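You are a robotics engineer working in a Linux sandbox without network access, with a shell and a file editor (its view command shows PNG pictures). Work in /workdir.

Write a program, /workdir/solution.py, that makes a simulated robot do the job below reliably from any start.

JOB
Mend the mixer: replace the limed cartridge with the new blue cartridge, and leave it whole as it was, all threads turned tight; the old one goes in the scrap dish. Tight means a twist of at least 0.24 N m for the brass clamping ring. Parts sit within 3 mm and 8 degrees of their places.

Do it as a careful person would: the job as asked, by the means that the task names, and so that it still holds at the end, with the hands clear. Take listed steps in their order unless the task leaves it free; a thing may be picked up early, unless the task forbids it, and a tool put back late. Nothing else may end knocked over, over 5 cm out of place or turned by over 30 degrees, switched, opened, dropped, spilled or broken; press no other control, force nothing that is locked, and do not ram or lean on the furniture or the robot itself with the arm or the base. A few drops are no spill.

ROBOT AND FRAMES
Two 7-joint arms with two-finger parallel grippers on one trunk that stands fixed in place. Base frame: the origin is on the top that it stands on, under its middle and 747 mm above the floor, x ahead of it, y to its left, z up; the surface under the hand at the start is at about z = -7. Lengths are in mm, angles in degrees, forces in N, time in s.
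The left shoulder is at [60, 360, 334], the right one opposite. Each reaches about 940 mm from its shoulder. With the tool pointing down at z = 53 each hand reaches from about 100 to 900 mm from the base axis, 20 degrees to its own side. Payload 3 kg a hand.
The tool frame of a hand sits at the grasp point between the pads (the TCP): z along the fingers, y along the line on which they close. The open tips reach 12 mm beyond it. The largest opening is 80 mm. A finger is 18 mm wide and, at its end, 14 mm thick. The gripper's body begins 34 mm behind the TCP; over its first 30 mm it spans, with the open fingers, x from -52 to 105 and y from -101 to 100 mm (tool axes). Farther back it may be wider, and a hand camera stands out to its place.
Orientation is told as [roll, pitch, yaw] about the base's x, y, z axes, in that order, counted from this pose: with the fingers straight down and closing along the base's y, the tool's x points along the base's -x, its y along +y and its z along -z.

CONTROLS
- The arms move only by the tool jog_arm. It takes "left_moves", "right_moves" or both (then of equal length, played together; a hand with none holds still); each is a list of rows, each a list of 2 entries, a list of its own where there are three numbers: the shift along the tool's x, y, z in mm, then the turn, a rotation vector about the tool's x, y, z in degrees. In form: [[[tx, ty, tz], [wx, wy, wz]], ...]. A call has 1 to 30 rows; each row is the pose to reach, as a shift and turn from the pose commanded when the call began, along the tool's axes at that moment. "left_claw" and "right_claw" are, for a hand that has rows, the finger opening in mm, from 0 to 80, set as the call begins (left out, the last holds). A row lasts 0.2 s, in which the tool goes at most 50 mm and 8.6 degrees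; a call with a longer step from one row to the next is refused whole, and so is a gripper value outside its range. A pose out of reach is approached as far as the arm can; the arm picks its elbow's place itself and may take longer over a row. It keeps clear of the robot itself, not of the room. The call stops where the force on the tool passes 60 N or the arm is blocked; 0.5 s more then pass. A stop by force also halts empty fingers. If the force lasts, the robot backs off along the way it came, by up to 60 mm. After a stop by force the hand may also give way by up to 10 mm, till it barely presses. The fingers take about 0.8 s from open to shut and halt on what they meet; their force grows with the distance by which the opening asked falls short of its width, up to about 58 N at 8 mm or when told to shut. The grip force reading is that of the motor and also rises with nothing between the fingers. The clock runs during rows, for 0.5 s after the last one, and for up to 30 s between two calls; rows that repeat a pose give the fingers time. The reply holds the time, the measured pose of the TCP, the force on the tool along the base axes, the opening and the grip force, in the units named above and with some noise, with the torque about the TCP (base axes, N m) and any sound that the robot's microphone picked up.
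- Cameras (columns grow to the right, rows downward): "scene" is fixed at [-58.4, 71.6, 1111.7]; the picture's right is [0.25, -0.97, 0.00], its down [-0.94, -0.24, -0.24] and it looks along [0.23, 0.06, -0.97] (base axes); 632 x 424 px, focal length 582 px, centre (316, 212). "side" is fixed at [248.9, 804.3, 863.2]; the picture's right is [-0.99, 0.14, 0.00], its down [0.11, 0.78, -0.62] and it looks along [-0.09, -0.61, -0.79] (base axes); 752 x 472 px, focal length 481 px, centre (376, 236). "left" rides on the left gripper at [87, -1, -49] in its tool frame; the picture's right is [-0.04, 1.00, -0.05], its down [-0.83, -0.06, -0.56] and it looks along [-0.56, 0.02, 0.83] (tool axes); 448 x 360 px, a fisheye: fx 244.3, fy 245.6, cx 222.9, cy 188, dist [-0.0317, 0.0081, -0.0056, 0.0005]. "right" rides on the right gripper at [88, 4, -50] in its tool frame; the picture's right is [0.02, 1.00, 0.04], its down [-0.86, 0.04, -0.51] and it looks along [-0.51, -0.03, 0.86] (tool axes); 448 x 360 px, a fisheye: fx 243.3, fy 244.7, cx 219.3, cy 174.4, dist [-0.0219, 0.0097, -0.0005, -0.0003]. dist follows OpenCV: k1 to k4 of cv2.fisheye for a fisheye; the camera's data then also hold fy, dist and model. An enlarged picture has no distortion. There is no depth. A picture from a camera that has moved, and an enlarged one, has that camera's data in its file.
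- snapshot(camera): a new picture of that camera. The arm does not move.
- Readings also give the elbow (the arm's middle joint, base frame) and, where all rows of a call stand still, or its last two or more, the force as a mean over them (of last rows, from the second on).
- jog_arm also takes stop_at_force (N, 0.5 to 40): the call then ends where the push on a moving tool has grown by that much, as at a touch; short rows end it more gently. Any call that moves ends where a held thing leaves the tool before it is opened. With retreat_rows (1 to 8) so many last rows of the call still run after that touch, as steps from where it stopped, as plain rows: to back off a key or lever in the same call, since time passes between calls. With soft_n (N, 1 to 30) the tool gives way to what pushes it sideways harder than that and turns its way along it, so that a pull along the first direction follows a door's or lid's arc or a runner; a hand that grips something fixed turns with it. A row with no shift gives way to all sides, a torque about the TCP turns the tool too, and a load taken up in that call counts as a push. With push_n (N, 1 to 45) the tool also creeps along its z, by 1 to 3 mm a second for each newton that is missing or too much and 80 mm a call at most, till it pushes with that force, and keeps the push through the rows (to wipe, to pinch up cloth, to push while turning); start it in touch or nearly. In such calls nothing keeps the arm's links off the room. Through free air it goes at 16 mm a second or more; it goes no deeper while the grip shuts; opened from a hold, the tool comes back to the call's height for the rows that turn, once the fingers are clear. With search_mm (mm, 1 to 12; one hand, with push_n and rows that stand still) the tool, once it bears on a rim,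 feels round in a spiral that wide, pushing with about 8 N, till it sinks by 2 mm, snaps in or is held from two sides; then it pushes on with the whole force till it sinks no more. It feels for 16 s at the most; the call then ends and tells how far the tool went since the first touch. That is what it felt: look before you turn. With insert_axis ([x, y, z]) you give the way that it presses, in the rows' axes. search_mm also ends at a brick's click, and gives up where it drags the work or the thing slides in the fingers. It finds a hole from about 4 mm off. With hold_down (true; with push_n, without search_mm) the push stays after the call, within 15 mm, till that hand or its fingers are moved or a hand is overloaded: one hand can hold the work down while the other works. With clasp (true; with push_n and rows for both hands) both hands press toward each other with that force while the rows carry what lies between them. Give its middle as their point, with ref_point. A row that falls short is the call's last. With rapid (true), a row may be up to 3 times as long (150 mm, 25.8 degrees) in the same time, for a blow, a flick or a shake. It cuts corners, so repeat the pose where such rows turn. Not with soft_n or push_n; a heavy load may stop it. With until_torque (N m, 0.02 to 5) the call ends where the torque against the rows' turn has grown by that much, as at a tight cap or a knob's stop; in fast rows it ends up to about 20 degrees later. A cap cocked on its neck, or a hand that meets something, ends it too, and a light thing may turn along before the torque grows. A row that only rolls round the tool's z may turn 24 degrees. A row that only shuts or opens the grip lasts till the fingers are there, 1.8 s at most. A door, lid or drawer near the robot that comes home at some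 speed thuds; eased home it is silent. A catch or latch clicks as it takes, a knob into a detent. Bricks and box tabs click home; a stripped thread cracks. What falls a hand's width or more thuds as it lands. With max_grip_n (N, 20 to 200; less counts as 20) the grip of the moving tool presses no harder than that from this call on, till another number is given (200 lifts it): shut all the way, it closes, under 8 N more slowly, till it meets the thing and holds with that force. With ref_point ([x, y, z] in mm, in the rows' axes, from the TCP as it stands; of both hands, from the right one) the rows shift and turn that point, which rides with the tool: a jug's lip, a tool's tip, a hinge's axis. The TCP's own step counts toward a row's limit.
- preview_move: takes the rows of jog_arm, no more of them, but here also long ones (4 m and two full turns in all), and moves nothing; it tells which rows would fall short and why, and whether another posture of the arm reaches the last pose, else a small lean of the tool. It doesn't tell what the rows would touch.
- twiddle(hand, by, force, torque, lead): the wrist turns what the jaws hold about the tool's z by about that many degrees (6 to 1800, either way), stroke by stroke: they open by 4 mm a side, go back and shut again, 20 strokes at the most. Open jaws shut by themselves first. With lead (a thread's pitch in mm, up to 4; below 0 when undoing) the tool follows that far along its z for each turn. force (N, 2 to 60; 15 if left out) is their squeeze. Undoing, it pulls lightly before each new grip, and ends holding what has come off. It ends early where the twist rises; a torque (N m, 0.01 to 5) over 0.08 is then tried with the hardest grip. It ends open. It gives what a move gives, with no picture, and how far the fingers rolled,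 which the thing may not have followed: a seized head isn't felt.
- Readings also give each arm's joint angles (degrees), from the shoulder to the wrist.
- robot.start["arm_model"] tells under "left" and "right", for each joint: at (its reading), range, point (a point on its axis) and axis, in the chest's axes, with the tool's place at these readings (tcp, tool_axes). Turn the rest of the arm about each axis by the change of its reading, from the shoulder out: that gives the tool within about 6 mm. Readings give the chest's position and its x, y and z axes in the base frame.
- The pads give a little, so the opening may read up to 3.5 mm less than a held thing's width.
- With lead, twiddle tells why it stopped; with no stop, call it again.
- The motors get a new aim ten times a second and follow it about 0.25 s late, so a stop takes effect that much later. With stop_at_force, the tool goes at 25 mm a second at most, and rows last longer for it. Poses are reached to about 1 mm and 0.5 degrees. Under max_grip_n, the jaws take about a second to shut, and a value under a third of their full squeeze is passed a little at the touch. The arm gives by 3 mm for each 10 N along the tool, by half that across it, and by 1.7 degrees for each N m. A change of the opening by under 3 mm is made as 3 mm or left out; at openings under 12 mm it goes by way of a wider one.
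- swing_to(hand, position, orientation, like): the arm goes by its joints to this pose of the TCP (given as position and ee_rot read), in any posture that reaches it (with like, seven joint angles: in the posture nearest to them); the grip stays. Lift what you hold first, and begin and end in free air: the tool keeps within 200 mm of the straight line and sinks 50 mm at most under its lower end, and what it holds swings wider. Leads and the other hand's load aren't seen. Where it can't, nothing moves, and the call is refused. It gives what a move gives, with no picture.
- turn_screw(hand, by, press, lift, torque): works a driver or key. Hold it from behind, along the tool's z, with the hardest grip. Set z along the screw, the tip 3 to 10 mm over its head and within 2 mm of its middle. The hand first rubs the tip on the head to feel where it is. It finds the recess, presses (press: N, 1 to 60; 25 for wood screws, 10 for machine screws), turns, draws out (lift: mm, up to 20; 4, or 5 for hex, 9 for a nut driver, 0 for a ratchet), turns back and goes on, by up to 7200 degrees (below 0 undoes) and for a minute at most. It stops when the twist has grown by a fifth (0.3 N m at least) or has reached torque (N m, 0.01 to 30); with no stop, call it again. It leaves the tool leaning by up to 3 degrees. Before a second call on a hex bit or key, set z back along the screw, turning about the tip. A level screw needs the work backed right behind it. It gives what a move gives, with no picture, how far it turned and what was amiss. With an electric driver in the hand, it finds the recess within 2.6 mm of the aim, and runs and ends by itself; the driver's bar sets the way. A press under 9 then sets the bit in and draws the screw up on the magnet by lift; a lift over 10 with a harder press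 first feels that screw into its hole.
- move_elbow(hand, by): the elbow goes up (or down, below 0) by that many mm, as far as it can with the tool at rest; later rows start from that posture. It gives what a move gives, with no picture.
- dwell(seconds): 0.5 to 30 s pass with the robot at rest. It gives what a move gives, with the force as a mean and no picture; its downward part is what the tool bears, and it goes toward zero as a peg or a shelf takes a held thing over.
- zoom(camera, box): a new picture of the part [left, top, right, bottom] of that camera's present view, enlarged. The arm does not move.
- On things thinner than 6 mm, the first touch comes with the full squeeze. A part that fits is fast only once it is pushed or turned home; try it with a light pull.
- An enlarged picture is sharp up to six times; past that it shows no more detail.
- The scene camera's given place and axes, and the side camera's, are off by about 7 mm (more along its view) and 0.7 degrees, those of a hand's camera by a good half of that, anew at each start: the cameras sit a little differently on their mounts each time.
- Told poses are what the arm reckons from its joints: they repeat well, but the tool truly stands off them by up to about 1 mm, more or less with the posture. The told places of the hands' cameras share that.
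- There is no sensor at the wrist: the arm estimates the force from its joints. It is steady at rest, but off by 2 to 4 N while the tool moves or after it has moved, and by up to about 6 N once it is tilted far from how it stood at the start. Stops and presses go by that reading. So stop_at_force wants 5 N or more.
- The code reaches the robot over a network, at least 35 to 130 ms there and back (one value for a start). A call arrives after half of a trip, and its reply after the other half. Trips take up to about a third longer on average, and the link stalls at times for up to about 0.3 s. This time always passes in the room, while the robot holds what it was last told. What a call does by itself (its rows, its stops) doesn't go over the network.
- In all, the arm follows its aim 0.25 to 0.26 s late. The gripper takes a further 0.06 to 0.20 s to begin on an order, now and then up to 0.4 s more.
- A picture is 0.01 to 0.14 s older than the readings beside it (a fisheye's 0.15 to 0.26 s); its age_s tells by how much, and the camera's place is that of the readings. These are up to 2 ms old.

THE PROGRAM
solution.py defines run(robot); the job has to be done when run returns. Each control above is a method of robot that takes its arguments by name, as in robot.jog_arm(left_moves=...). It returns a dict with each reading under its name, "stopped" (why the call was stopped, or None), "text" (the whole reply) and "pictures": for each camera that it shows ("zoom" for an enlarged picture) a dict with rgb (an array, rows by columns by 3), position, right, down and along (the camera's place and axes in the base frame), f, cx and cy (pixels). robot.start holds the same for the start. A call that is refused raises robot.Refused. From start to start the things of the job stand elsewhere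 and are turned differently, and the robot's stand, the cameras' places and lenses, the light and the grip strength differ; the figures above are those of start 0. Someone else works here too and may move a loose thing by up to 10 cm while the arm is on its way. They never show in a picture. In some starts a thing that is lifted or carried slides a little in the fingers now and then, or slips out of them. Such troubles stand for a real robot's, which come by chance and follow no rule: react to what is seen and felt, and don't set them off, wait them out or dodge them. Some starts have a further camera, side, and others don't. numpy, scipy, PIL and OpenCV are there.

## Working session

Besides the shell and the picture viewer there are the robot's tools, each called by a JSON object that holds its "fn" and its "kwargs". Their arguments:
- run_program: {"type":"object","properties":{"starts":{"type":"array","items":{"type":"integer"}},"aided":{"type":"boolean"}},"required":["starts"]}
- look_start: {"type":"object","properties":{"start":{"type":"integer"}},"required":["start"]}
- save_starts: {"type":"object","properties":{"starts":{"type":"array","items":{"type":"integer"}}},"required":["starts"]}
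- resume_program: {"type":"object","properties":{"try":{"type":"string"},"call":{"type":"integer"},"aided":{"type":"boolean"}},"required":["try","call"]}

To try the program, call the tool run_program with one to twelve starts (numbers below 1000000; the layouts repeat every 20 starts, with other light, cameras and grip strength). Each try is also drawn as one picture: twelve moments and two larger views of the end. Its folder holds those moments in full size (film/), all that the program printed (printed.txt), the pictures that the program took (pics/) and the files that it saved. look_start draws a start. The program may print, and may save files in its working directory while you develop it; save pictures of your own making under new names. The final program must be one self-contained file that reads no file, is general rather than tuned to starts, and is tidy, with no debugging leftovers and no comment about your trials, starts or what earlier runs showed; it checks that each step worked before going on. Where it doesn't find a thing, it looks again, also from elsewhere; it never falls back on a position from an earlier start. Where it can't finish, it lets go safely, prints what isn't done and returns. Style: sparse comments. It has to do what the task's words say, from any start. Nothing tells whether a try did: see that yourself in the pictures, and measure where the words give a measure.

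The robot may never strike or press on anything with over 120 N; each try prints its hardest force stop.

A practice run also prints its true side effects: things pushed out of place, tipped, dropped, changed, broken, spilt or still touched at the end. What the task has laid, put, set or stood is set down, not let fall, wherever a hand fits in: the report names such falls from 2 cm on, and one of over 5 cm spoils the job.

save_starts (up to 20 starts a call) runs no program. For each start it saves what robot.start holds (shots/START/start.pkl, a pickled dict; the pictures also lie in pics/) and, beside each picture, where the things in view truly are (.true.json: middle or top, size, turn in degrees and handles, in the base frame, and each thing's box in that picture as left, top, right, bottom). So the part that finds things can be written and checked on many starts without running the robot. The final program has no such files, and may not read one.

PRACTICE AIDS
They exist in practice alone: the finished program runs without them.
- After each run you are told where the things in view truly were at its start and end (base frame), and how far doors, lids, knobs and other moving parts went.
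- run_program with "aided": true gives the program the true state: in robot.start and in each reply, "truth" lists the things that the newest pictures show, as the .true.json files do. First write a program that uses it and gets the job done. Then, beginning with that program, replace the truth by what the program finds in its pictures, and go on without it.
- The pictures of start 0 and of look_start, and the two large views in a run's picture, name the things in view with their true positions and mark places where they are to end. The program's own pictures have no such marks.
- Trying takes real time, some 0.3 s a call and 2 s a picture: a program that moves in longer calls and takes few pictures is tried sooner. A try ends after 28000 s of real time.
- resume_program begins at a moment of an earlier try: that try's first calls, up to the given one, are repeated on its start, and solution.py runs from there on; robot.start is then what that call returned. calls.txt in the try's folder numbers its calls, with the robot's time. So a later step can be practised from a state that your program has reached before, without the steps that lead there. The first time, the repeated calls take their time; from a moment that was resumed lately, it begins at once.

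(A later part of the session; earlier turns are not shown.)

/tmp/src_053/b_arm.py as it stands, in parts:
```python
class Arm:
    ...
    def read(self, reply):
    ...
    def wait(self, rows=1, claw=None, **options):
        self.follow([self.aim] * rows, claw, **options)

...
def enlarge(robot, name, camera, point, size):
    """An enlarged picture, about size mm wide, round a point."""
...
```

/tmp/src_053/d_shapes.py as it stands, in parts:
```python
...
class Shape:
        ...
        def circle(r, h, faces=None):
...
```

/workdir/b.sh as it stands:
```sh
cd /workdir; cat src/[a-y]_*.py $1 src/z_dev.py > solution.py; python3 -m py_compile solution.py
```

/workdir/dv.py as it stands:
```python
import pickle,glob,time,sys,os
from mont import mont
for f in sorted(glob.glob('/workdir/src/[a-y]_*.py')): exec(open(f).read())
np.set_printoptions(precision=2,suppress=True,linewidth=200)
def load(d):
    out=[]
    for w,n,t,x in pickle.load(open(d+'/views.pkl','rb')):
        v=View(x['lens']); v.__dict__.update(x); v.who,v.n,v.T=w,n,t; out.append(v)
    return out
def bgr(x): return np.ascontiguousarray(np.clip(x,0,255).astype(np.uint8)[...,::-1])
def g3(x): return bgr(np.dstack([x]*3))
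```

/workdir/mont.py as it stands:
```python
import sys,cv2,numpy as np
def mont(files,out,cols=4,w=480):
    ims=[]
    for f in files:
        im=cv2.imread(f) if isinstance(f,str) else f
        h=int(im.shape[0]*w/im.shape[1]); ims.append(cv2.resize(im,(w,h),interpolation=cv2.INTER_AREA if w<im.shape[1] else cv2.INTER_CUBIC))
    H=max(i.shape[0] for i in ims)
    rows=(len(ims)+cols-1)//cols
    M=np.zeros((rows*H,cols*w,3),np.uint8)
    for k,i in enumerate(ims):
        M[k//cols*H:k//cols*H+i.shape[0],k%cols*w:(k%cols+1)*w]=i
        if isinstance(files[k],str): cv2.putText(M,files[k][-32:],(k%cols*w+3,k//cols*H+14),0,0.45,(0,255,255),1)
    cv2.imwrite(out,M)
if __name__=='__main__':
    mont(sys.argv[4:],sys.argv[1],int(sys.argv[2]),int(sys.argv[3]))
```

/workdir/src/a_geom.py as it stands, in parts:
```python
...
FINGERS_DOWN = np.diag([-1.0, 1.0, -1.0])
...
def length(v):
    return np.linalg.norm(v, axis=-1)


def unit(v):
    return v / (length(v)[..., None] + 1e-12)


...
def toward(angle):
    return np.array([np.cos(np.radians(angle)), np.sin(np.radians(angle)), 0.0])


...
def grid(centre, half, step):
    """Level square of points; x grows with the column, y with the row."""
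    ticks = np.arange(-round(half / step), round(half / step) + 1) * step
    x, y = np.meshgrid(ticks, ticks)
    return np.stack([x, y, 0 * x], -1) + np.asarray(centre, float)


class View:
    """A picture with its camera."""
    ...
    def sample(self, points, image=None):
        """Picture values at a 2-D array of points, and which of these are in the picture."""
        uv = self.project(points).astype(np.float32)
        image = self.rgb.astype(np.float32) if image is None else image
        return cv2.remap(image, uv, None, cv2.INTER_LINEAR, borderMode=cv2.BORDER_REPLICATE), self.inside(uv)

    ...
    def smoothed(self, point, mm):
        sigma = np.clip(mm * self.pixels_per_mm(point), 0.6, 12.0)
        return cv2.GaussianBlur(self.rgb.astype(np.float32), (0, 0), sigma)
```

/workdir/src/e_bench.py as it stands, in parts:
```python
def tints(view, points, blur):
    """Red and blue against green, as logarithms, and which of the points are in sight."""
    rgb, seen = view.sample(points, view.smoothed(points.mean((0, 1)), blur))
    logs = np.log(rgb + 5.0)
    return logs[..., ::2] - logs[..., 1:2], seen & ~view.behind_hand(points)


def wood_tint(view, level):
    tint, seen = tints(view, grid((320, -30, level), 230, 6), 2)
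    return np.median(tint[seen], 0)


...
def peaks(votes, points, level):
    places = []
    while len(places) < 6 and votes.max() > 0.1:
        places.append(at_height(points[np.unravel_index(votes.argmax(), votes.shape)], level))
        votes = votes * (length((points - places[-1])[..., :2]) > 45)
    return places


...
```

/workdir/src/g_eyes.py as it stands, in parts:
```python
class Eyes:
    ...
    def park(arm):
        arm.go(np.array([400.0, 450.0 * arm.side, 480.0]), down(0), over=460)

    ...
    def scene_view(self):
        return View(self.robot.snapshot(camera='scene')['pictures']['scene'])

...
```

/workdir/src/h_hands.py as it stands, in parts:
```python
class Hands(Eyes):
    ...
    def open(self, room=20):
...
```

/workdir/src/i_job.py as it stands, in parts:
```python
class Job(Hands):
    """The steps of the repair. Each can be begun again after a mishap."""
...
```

View /tmp/m_62.png

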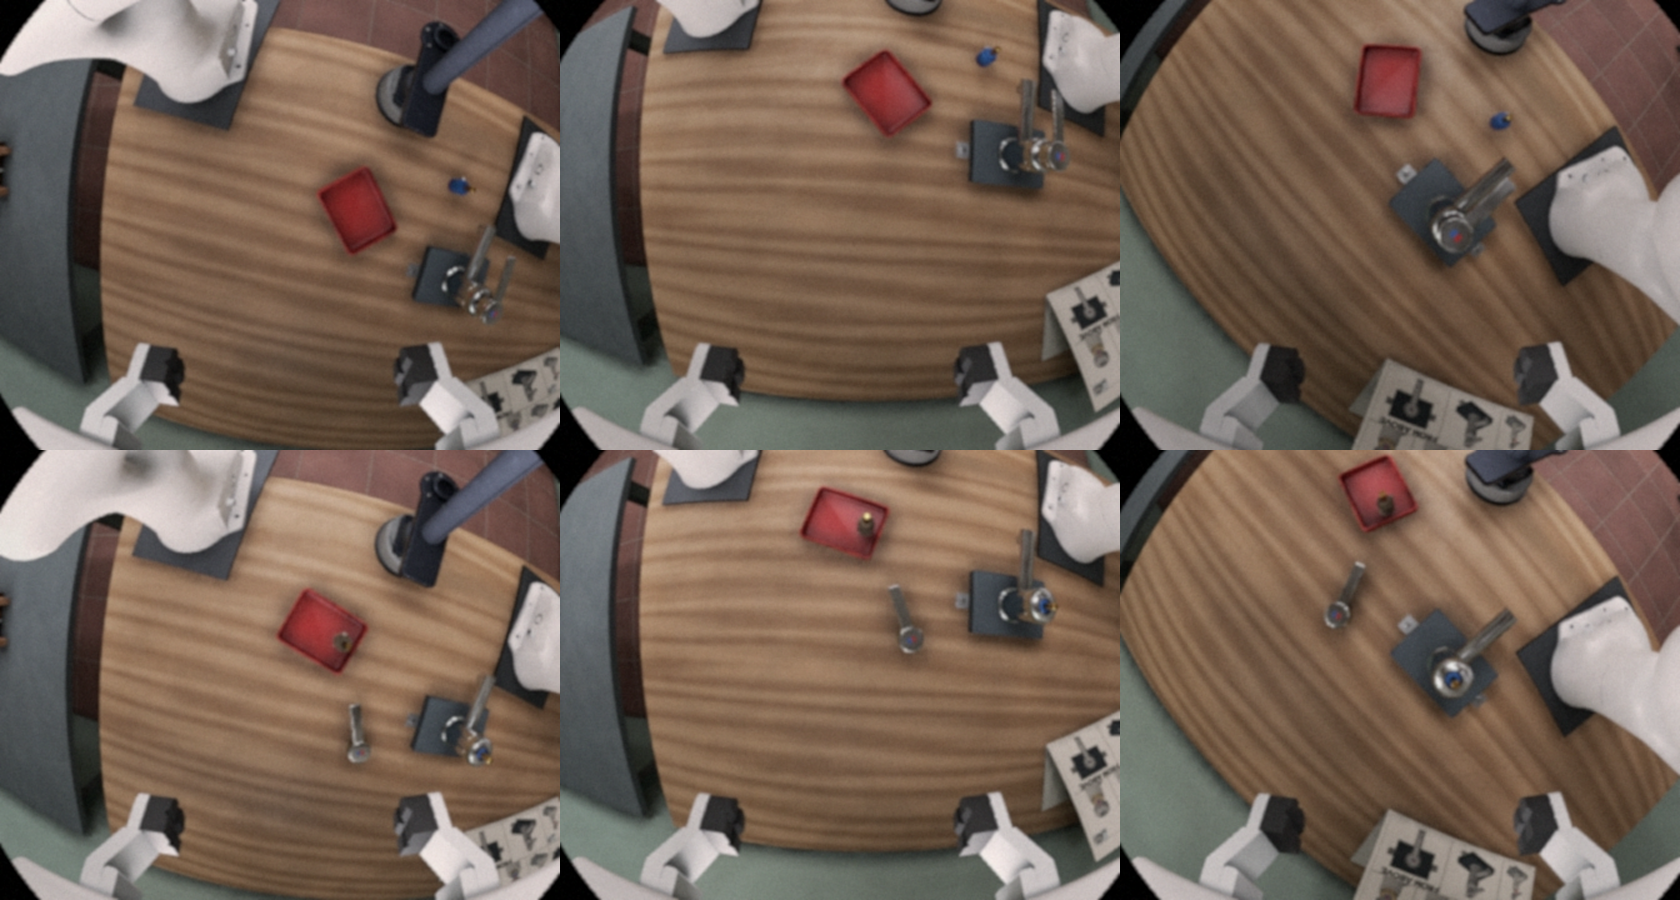

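View /tmp/m_71.png

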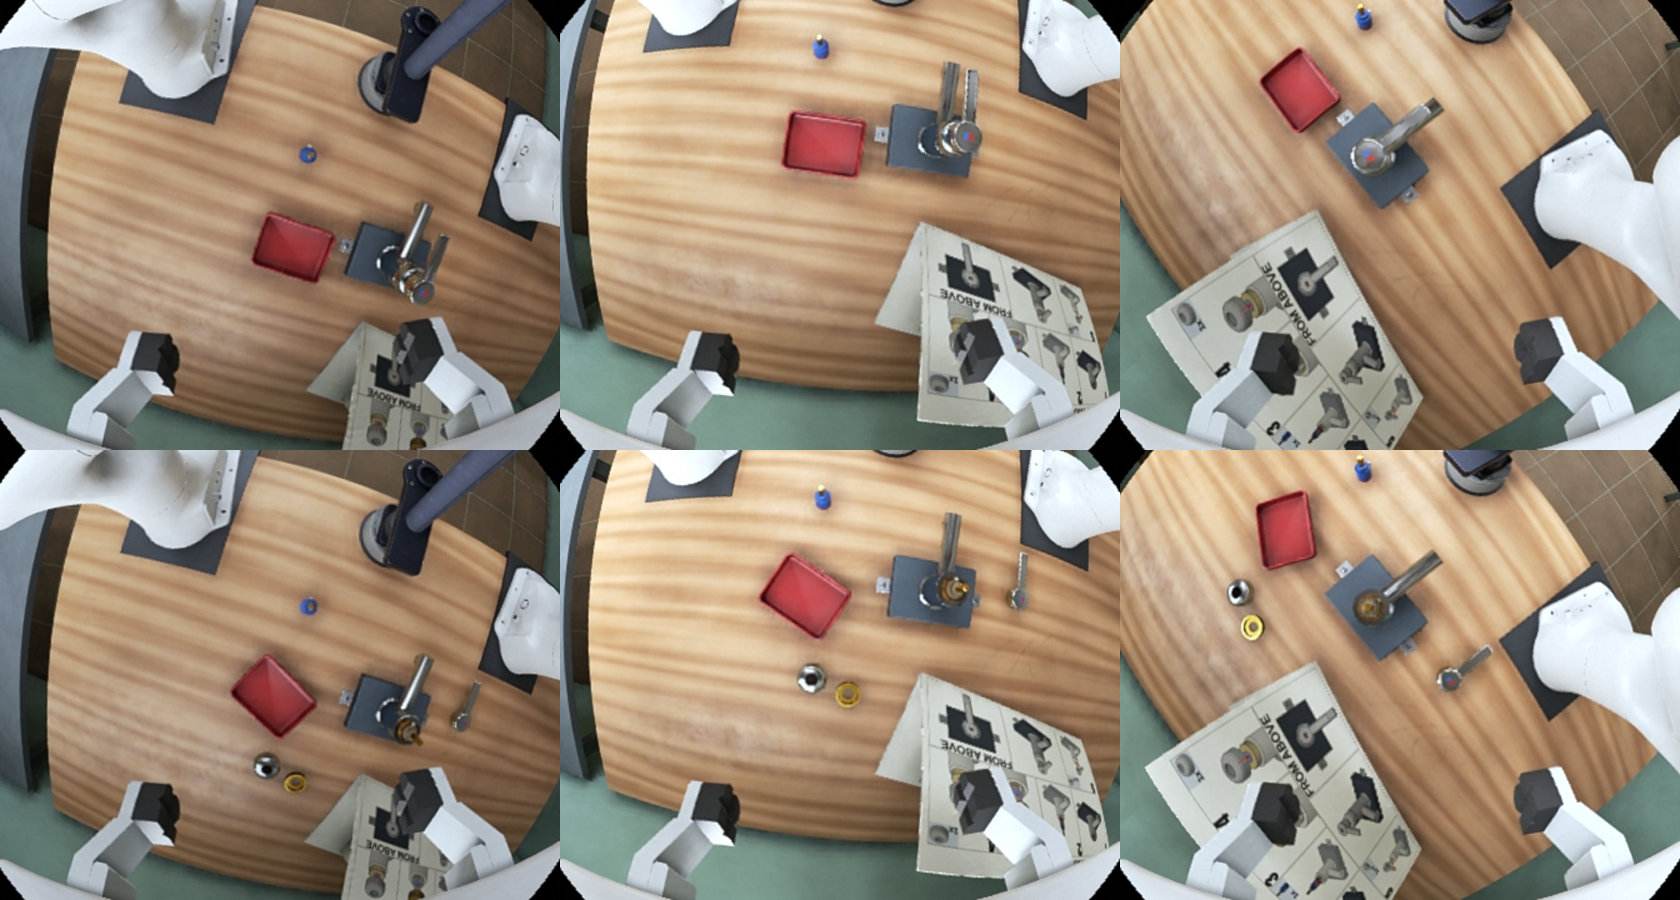

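```bash
cd /workdir && cat > t30.py <<'E'
from dv import *
import re
NM={'lever':'mixer lever','shroud':'chrome shroud','ring':'brass clamping ring','limed cartridge':'limed cartridge','blue cartridge':'blue cartridge'}
def cases(pat):
    for d in sorted(glob.glob(pat)):
        V=load(d); ov=[v for v in V if v.who.startswith('overviews')]; L=open(d+'/log.txt').read()
        c=[float(x) for x in re.search(r'#### cap \[(.*)\] (\S+) (\S+)',L).expand(r'\1 \2 \3').split()]; level=c[2]-168*c[4]
        lk=[v for v in ov if 'likely' in v.who]; seen=set()
        for i in range(0,len(lk)-2,3):
            tr=lk[i:i+3]; m=re.search(r'\n%d .*?#### locate (.*?) \['%tr[2].n,L,re.S)
            if not m: continue
            T=tr[2].T; n=NM[m[1]]
            if n not in T: continue
            key=(n,tuple(T[n]['centre']))
            if key in seen: continue
            seen.add(key); yield d,ov[:3],tr,level,n,T,np.array(c[:3])
if __name__=='__main__':
    C=list(cases('runs/05[34]*'))+list(cases('runs/03*7_*'))
    pickle.dump([(d,[v.__dict__ for v in a],[v.__dict__ for v in b],*r) for d,a,b,*r in C],open('/tmp/C.pkl','wb')); print(len(C))
E
python3 t30.py; cat > t31.py <<'E'
from t30 import *
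def mk(x):
    v=View(x['lens']); v.__dict__.update(x); return v
def fc(before, after, level, known):
    points = grid((300, 0, level + 14), 420, 3)
    changes = []
    for pair in zip(before, after):
        old, new = (view.sample(points, np.log(view.smoothed(points[0, 0], 1) + 15))[0] for view in pair)
        change = length(new - old - cv2.blur(new - old, (41, 41)))
        oddness = length(new - cv2.medianBlur((40 * new).astype(np.uint8), 35) / 40)
        tint, seen = tints(pair[1], points, 2)
        red = (tint[..., 0] - wood_tint(pair[1], level)[0] > 0.2) & (tint[..., 1] > wood_tint(pair[1], level)[1])
        changes.append(cv2.blur(np.minimum(change, oddness) * seen * ~red, (9, 9)))
    votes = np.median(changes, 0) + 0.3 * np.max(changes, 0)
    for place in known:
        votes[length((points - place)[..., :2]) < 34] = 0
    fc.v=votes
    return peaks(votes, points, level)
ims=[]
for d,a,b,level,n,T,cap in pickle.load(open('/tmp/C.pkl','rb')):
    a,b=[mk(x) for x in a],[mk(x) for x in b]
    known=[np.array(T[k]['centre']) for k in NM.values() if k in T and k!=n and k!='mixer lever']
    if n!='mixer lever': known+=[np.array(T['mixer lever']['centre'])+o*toward(T['mixer lever']['yaw']-90) for o in (-33,7,42)]
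    c=np.array(T[n]['centre'])
    print(d[-11:],n[:8],c,[[int(length((p-c)[:2])) for p in f(a,b,level,known)] for f in (find_changes,fc)])
    im=g3(fc.v*300); cv2.circle(im,(int((c[0]-300+420)/3),int((c[1]+420)/3)),14,(0,255,0)); ims.append(im)
mont(ims[:24],'/tmp/m.png',6,281)
E
python3 t31.py
```

```text
20
053_start55 blue car [415.  40.  10.] [[244, 8, 235, 184, 154, 167], [8, 188, 167, 213, 54, 40]]
054_start62 mixer le [326.  28.   4.] [[244, 240, 213, 169, 71, 110], [24, 39, 228, 124, 247, 76]]
054_start63 limed ca [297.  49.  22.] [[5, 116, 73, 166, 164, 96], [20, 116, 25, 141, 73, 164]]
054_start65 limed ca [284. 109.  36.] [[29, 20, 31, 75, 68, 77], [25, 20, 59, 74, 163, 190]]
054_start66 limed ca [474. 172.   3.] [[162, 7, 161, 201, 117, 189], [13, 162, 161, 117, 201, 37]]
054_start67 blue car [78. 99.  1.] [[78, 12, 214, 217, 174, 244], [12, 226, 386, 238, 240, 198]]
054_start68 mixer le [331. 328.   7.] [[37, 33, 193, 261, 151, 177], [37, 30, 172, 257, 201, 157]]
054_start68 blue car [ 323. -110.    6.] [[109, 239, 14, 194, 234, 188], [14, 248, 188, 191, 269, 274]]
054_start70 mixer le [ 381. -233.   10.] [[25, 26, 219, 48, 156, 207], [25, 26, 48, 222, 147, 203]]
054_start70 blue car [254. 144.   7.] [[9, 42, 393, 221, 377, 311], [9, 393, 372, 221, 180, 36]]
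054_start70 chrome s [ 389. -132.    6.] [[3, 274, 87, 100, 207, 153], [5, 100, 93, 152, 113, 68]]
054_start70 mixer le [ 374. -250.    8.] [[374, 20, 33, 50, 210, 231], [20, 33, 50, 237, 164, 216]]
054_start71 brass cl [474. -17.   3.] [[208, 231, 117, 120, 166, 189], [2, 239, 188, 248, 263, 79]]
054_start71 blue car [196.  11.   7.] [[219, 173, 204, 162, 115, 11], [11, 136, 188, 126, 263, 106]]
054_start72 blue car [ 259. -103.    1.] [[8, 183, 56, 199, 139, 228], [8, 185, 193, 227, 138, 166]]
054_start73 chrome s [462.  48.  25.] [[52, 255, 240, 95, 215, 299], [52, 253, 242, 204, 95, 124]]
054_start73 limed ca [292. 170. 121.] [[166, 295, 73, 122, 166, 44], [165, 295, 159, 48, 73, 114]]
037_start37 mixer le [197. 181.  14.] [[270, 29, 29, 154, 109, 308], [29, 29, 109, 154, 462, 130]]
037_start41 mixer le [230. -20.   7.] [[165, 19, 26, 170, 255, 224], [19, 26, 166, 224, 287, 176]]
037_start41 mixer le [262. -97.   7.] [[220, 16, 30, 123, 336, 298], [10, 35, 225, 56, 298, 248]]
```

View /tmp/m.png

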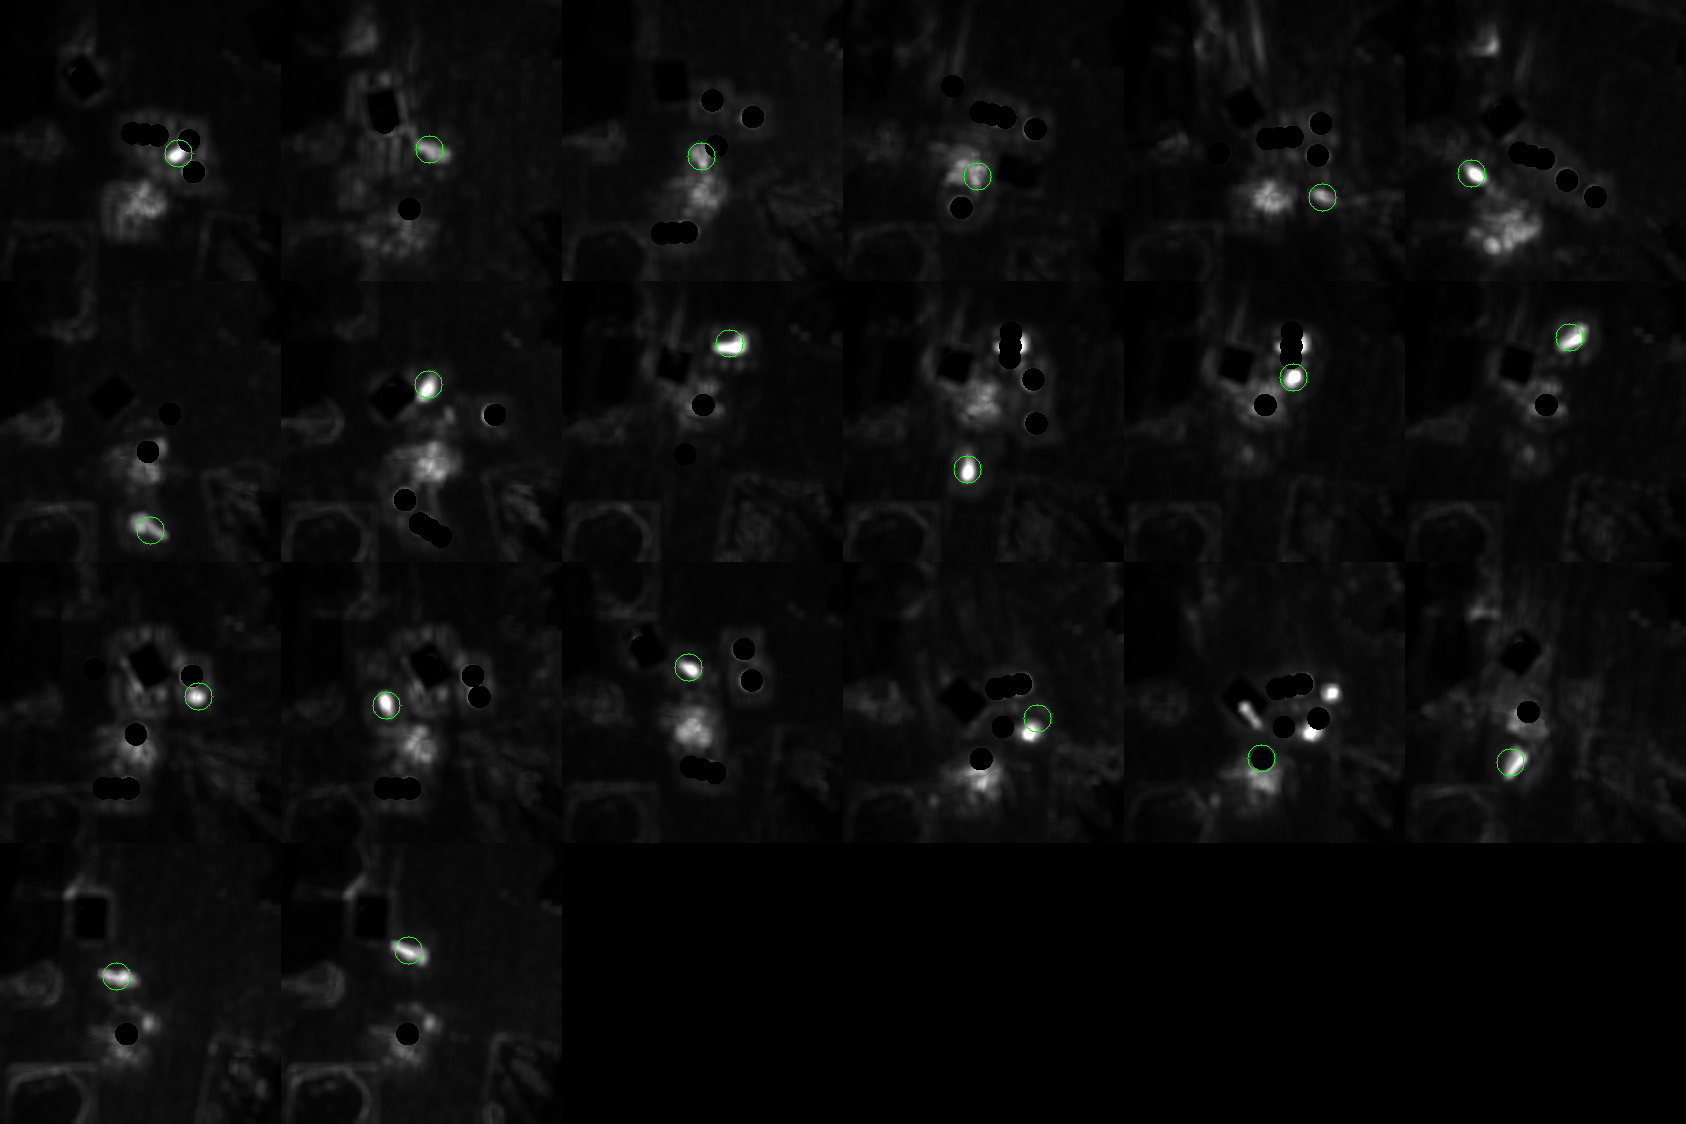

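```bash
cd /workdir && cat > e.py <<'E'

def dev_run(robot):
    j=Job(robot); a=j.arm; j.park(j.helper); cam=j.scene_view(); p=np.array([380.,60,330]); out=[]
    s=unit(cam.eye-p); z=unit(np.cross(np.cross(s,[0.4,1,0]),s))
    for k,(x,w) in enumerate(((-s,80),(-s,54),(-s,21),(np.cross(s,z),21))):
        R=np.column_stack([x,np.cross(z,x),z]); e=Rotation.from_matrix(R@FINGERS_DOWN).as_euler('xyz',degrees=True)
        if k in (0,3): a.read(robot.swing_to(hand='right',position=p.tolist(),orientation=e.tolist())); a.aim=a.p,a.R
        a.wait(3,w); time.sleep(.5)
        v=View(enlarge(robot,'scene',cam,p-70*z,330))
        u,h=np.meshgrid(np.arange(-130,130,1/3),np.arange(-170,30,1/3))
        P=a.p+u[...,None]*a.R[:,1 if k<3 else 0]+h[...,None]*a.R[:,2]
        im=np.ascontiguousarray(v.sample(P)[0].astype(np.uint8)[...,::-1])
        for uu in range(-120,121,20):
            cv2.putText(im,str(uu),((uu+130)*3-12,595),0,.4,(0,255,0))
            for hh in range(-160,21,20): cv2.circle(im,((uu+130)*3,(hh+170)*3),2,(0,255,0),-1); cv2.putText(im,str(hh),(0,(hh+170)*3),0,.4,(0,255,0))
        out.append(im)
    cv2.imwrite('hand.png',np.vstack([np.hstack(out[:2]),np.hstack(out[2:])]))
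E
sh b.sh e.py
```

```text
(no output)
```

{"fn": "run_program", "kwargs": {"starts": [71], "aided": true}}

```text
start 71: the program ran to its end; ended at 19 s after 12 calls; force stops 0; side effects: none; picture: runs/055_start71/film.png
truly, at the start (base frame, mm): blue cartridge middle [162.0, -99.0, 33.0], turned -84.0 degrees; chrome shroud middle [288.0, 96.0, 113.0], turned -89.0 degrees; mixer lever middle [255.0, 95.0, 145.0], turned -89.0 degrees; scrap dish top [319.0, -75.0, 0.0], turned -92.0 degrees; basin mixer leaflet middle [572.0, 296.0, 138.0], turned -103.0 degrees
truly, at the end (base frame, mm): blue cartridge middle [162.0, -99.0, 33.0], turned -84.0 degrees; chrome shroud middle [288.0, 96.0, 113.0], turned -89.0 degrees; mixer lever middle [255.0, 95.0, 145.0], turned -89.0 degrees; scrap dish top [319.0, -75.0, 0.0], turned -92.0 degrees; red scrap dish middle [319.0, -75.0, 7.0], turned -92.0 degrees; basin mixer leaflet middle [572.0, 296.0, 138.0], turned -103.0 degrees
calls 12 time 17.9
```

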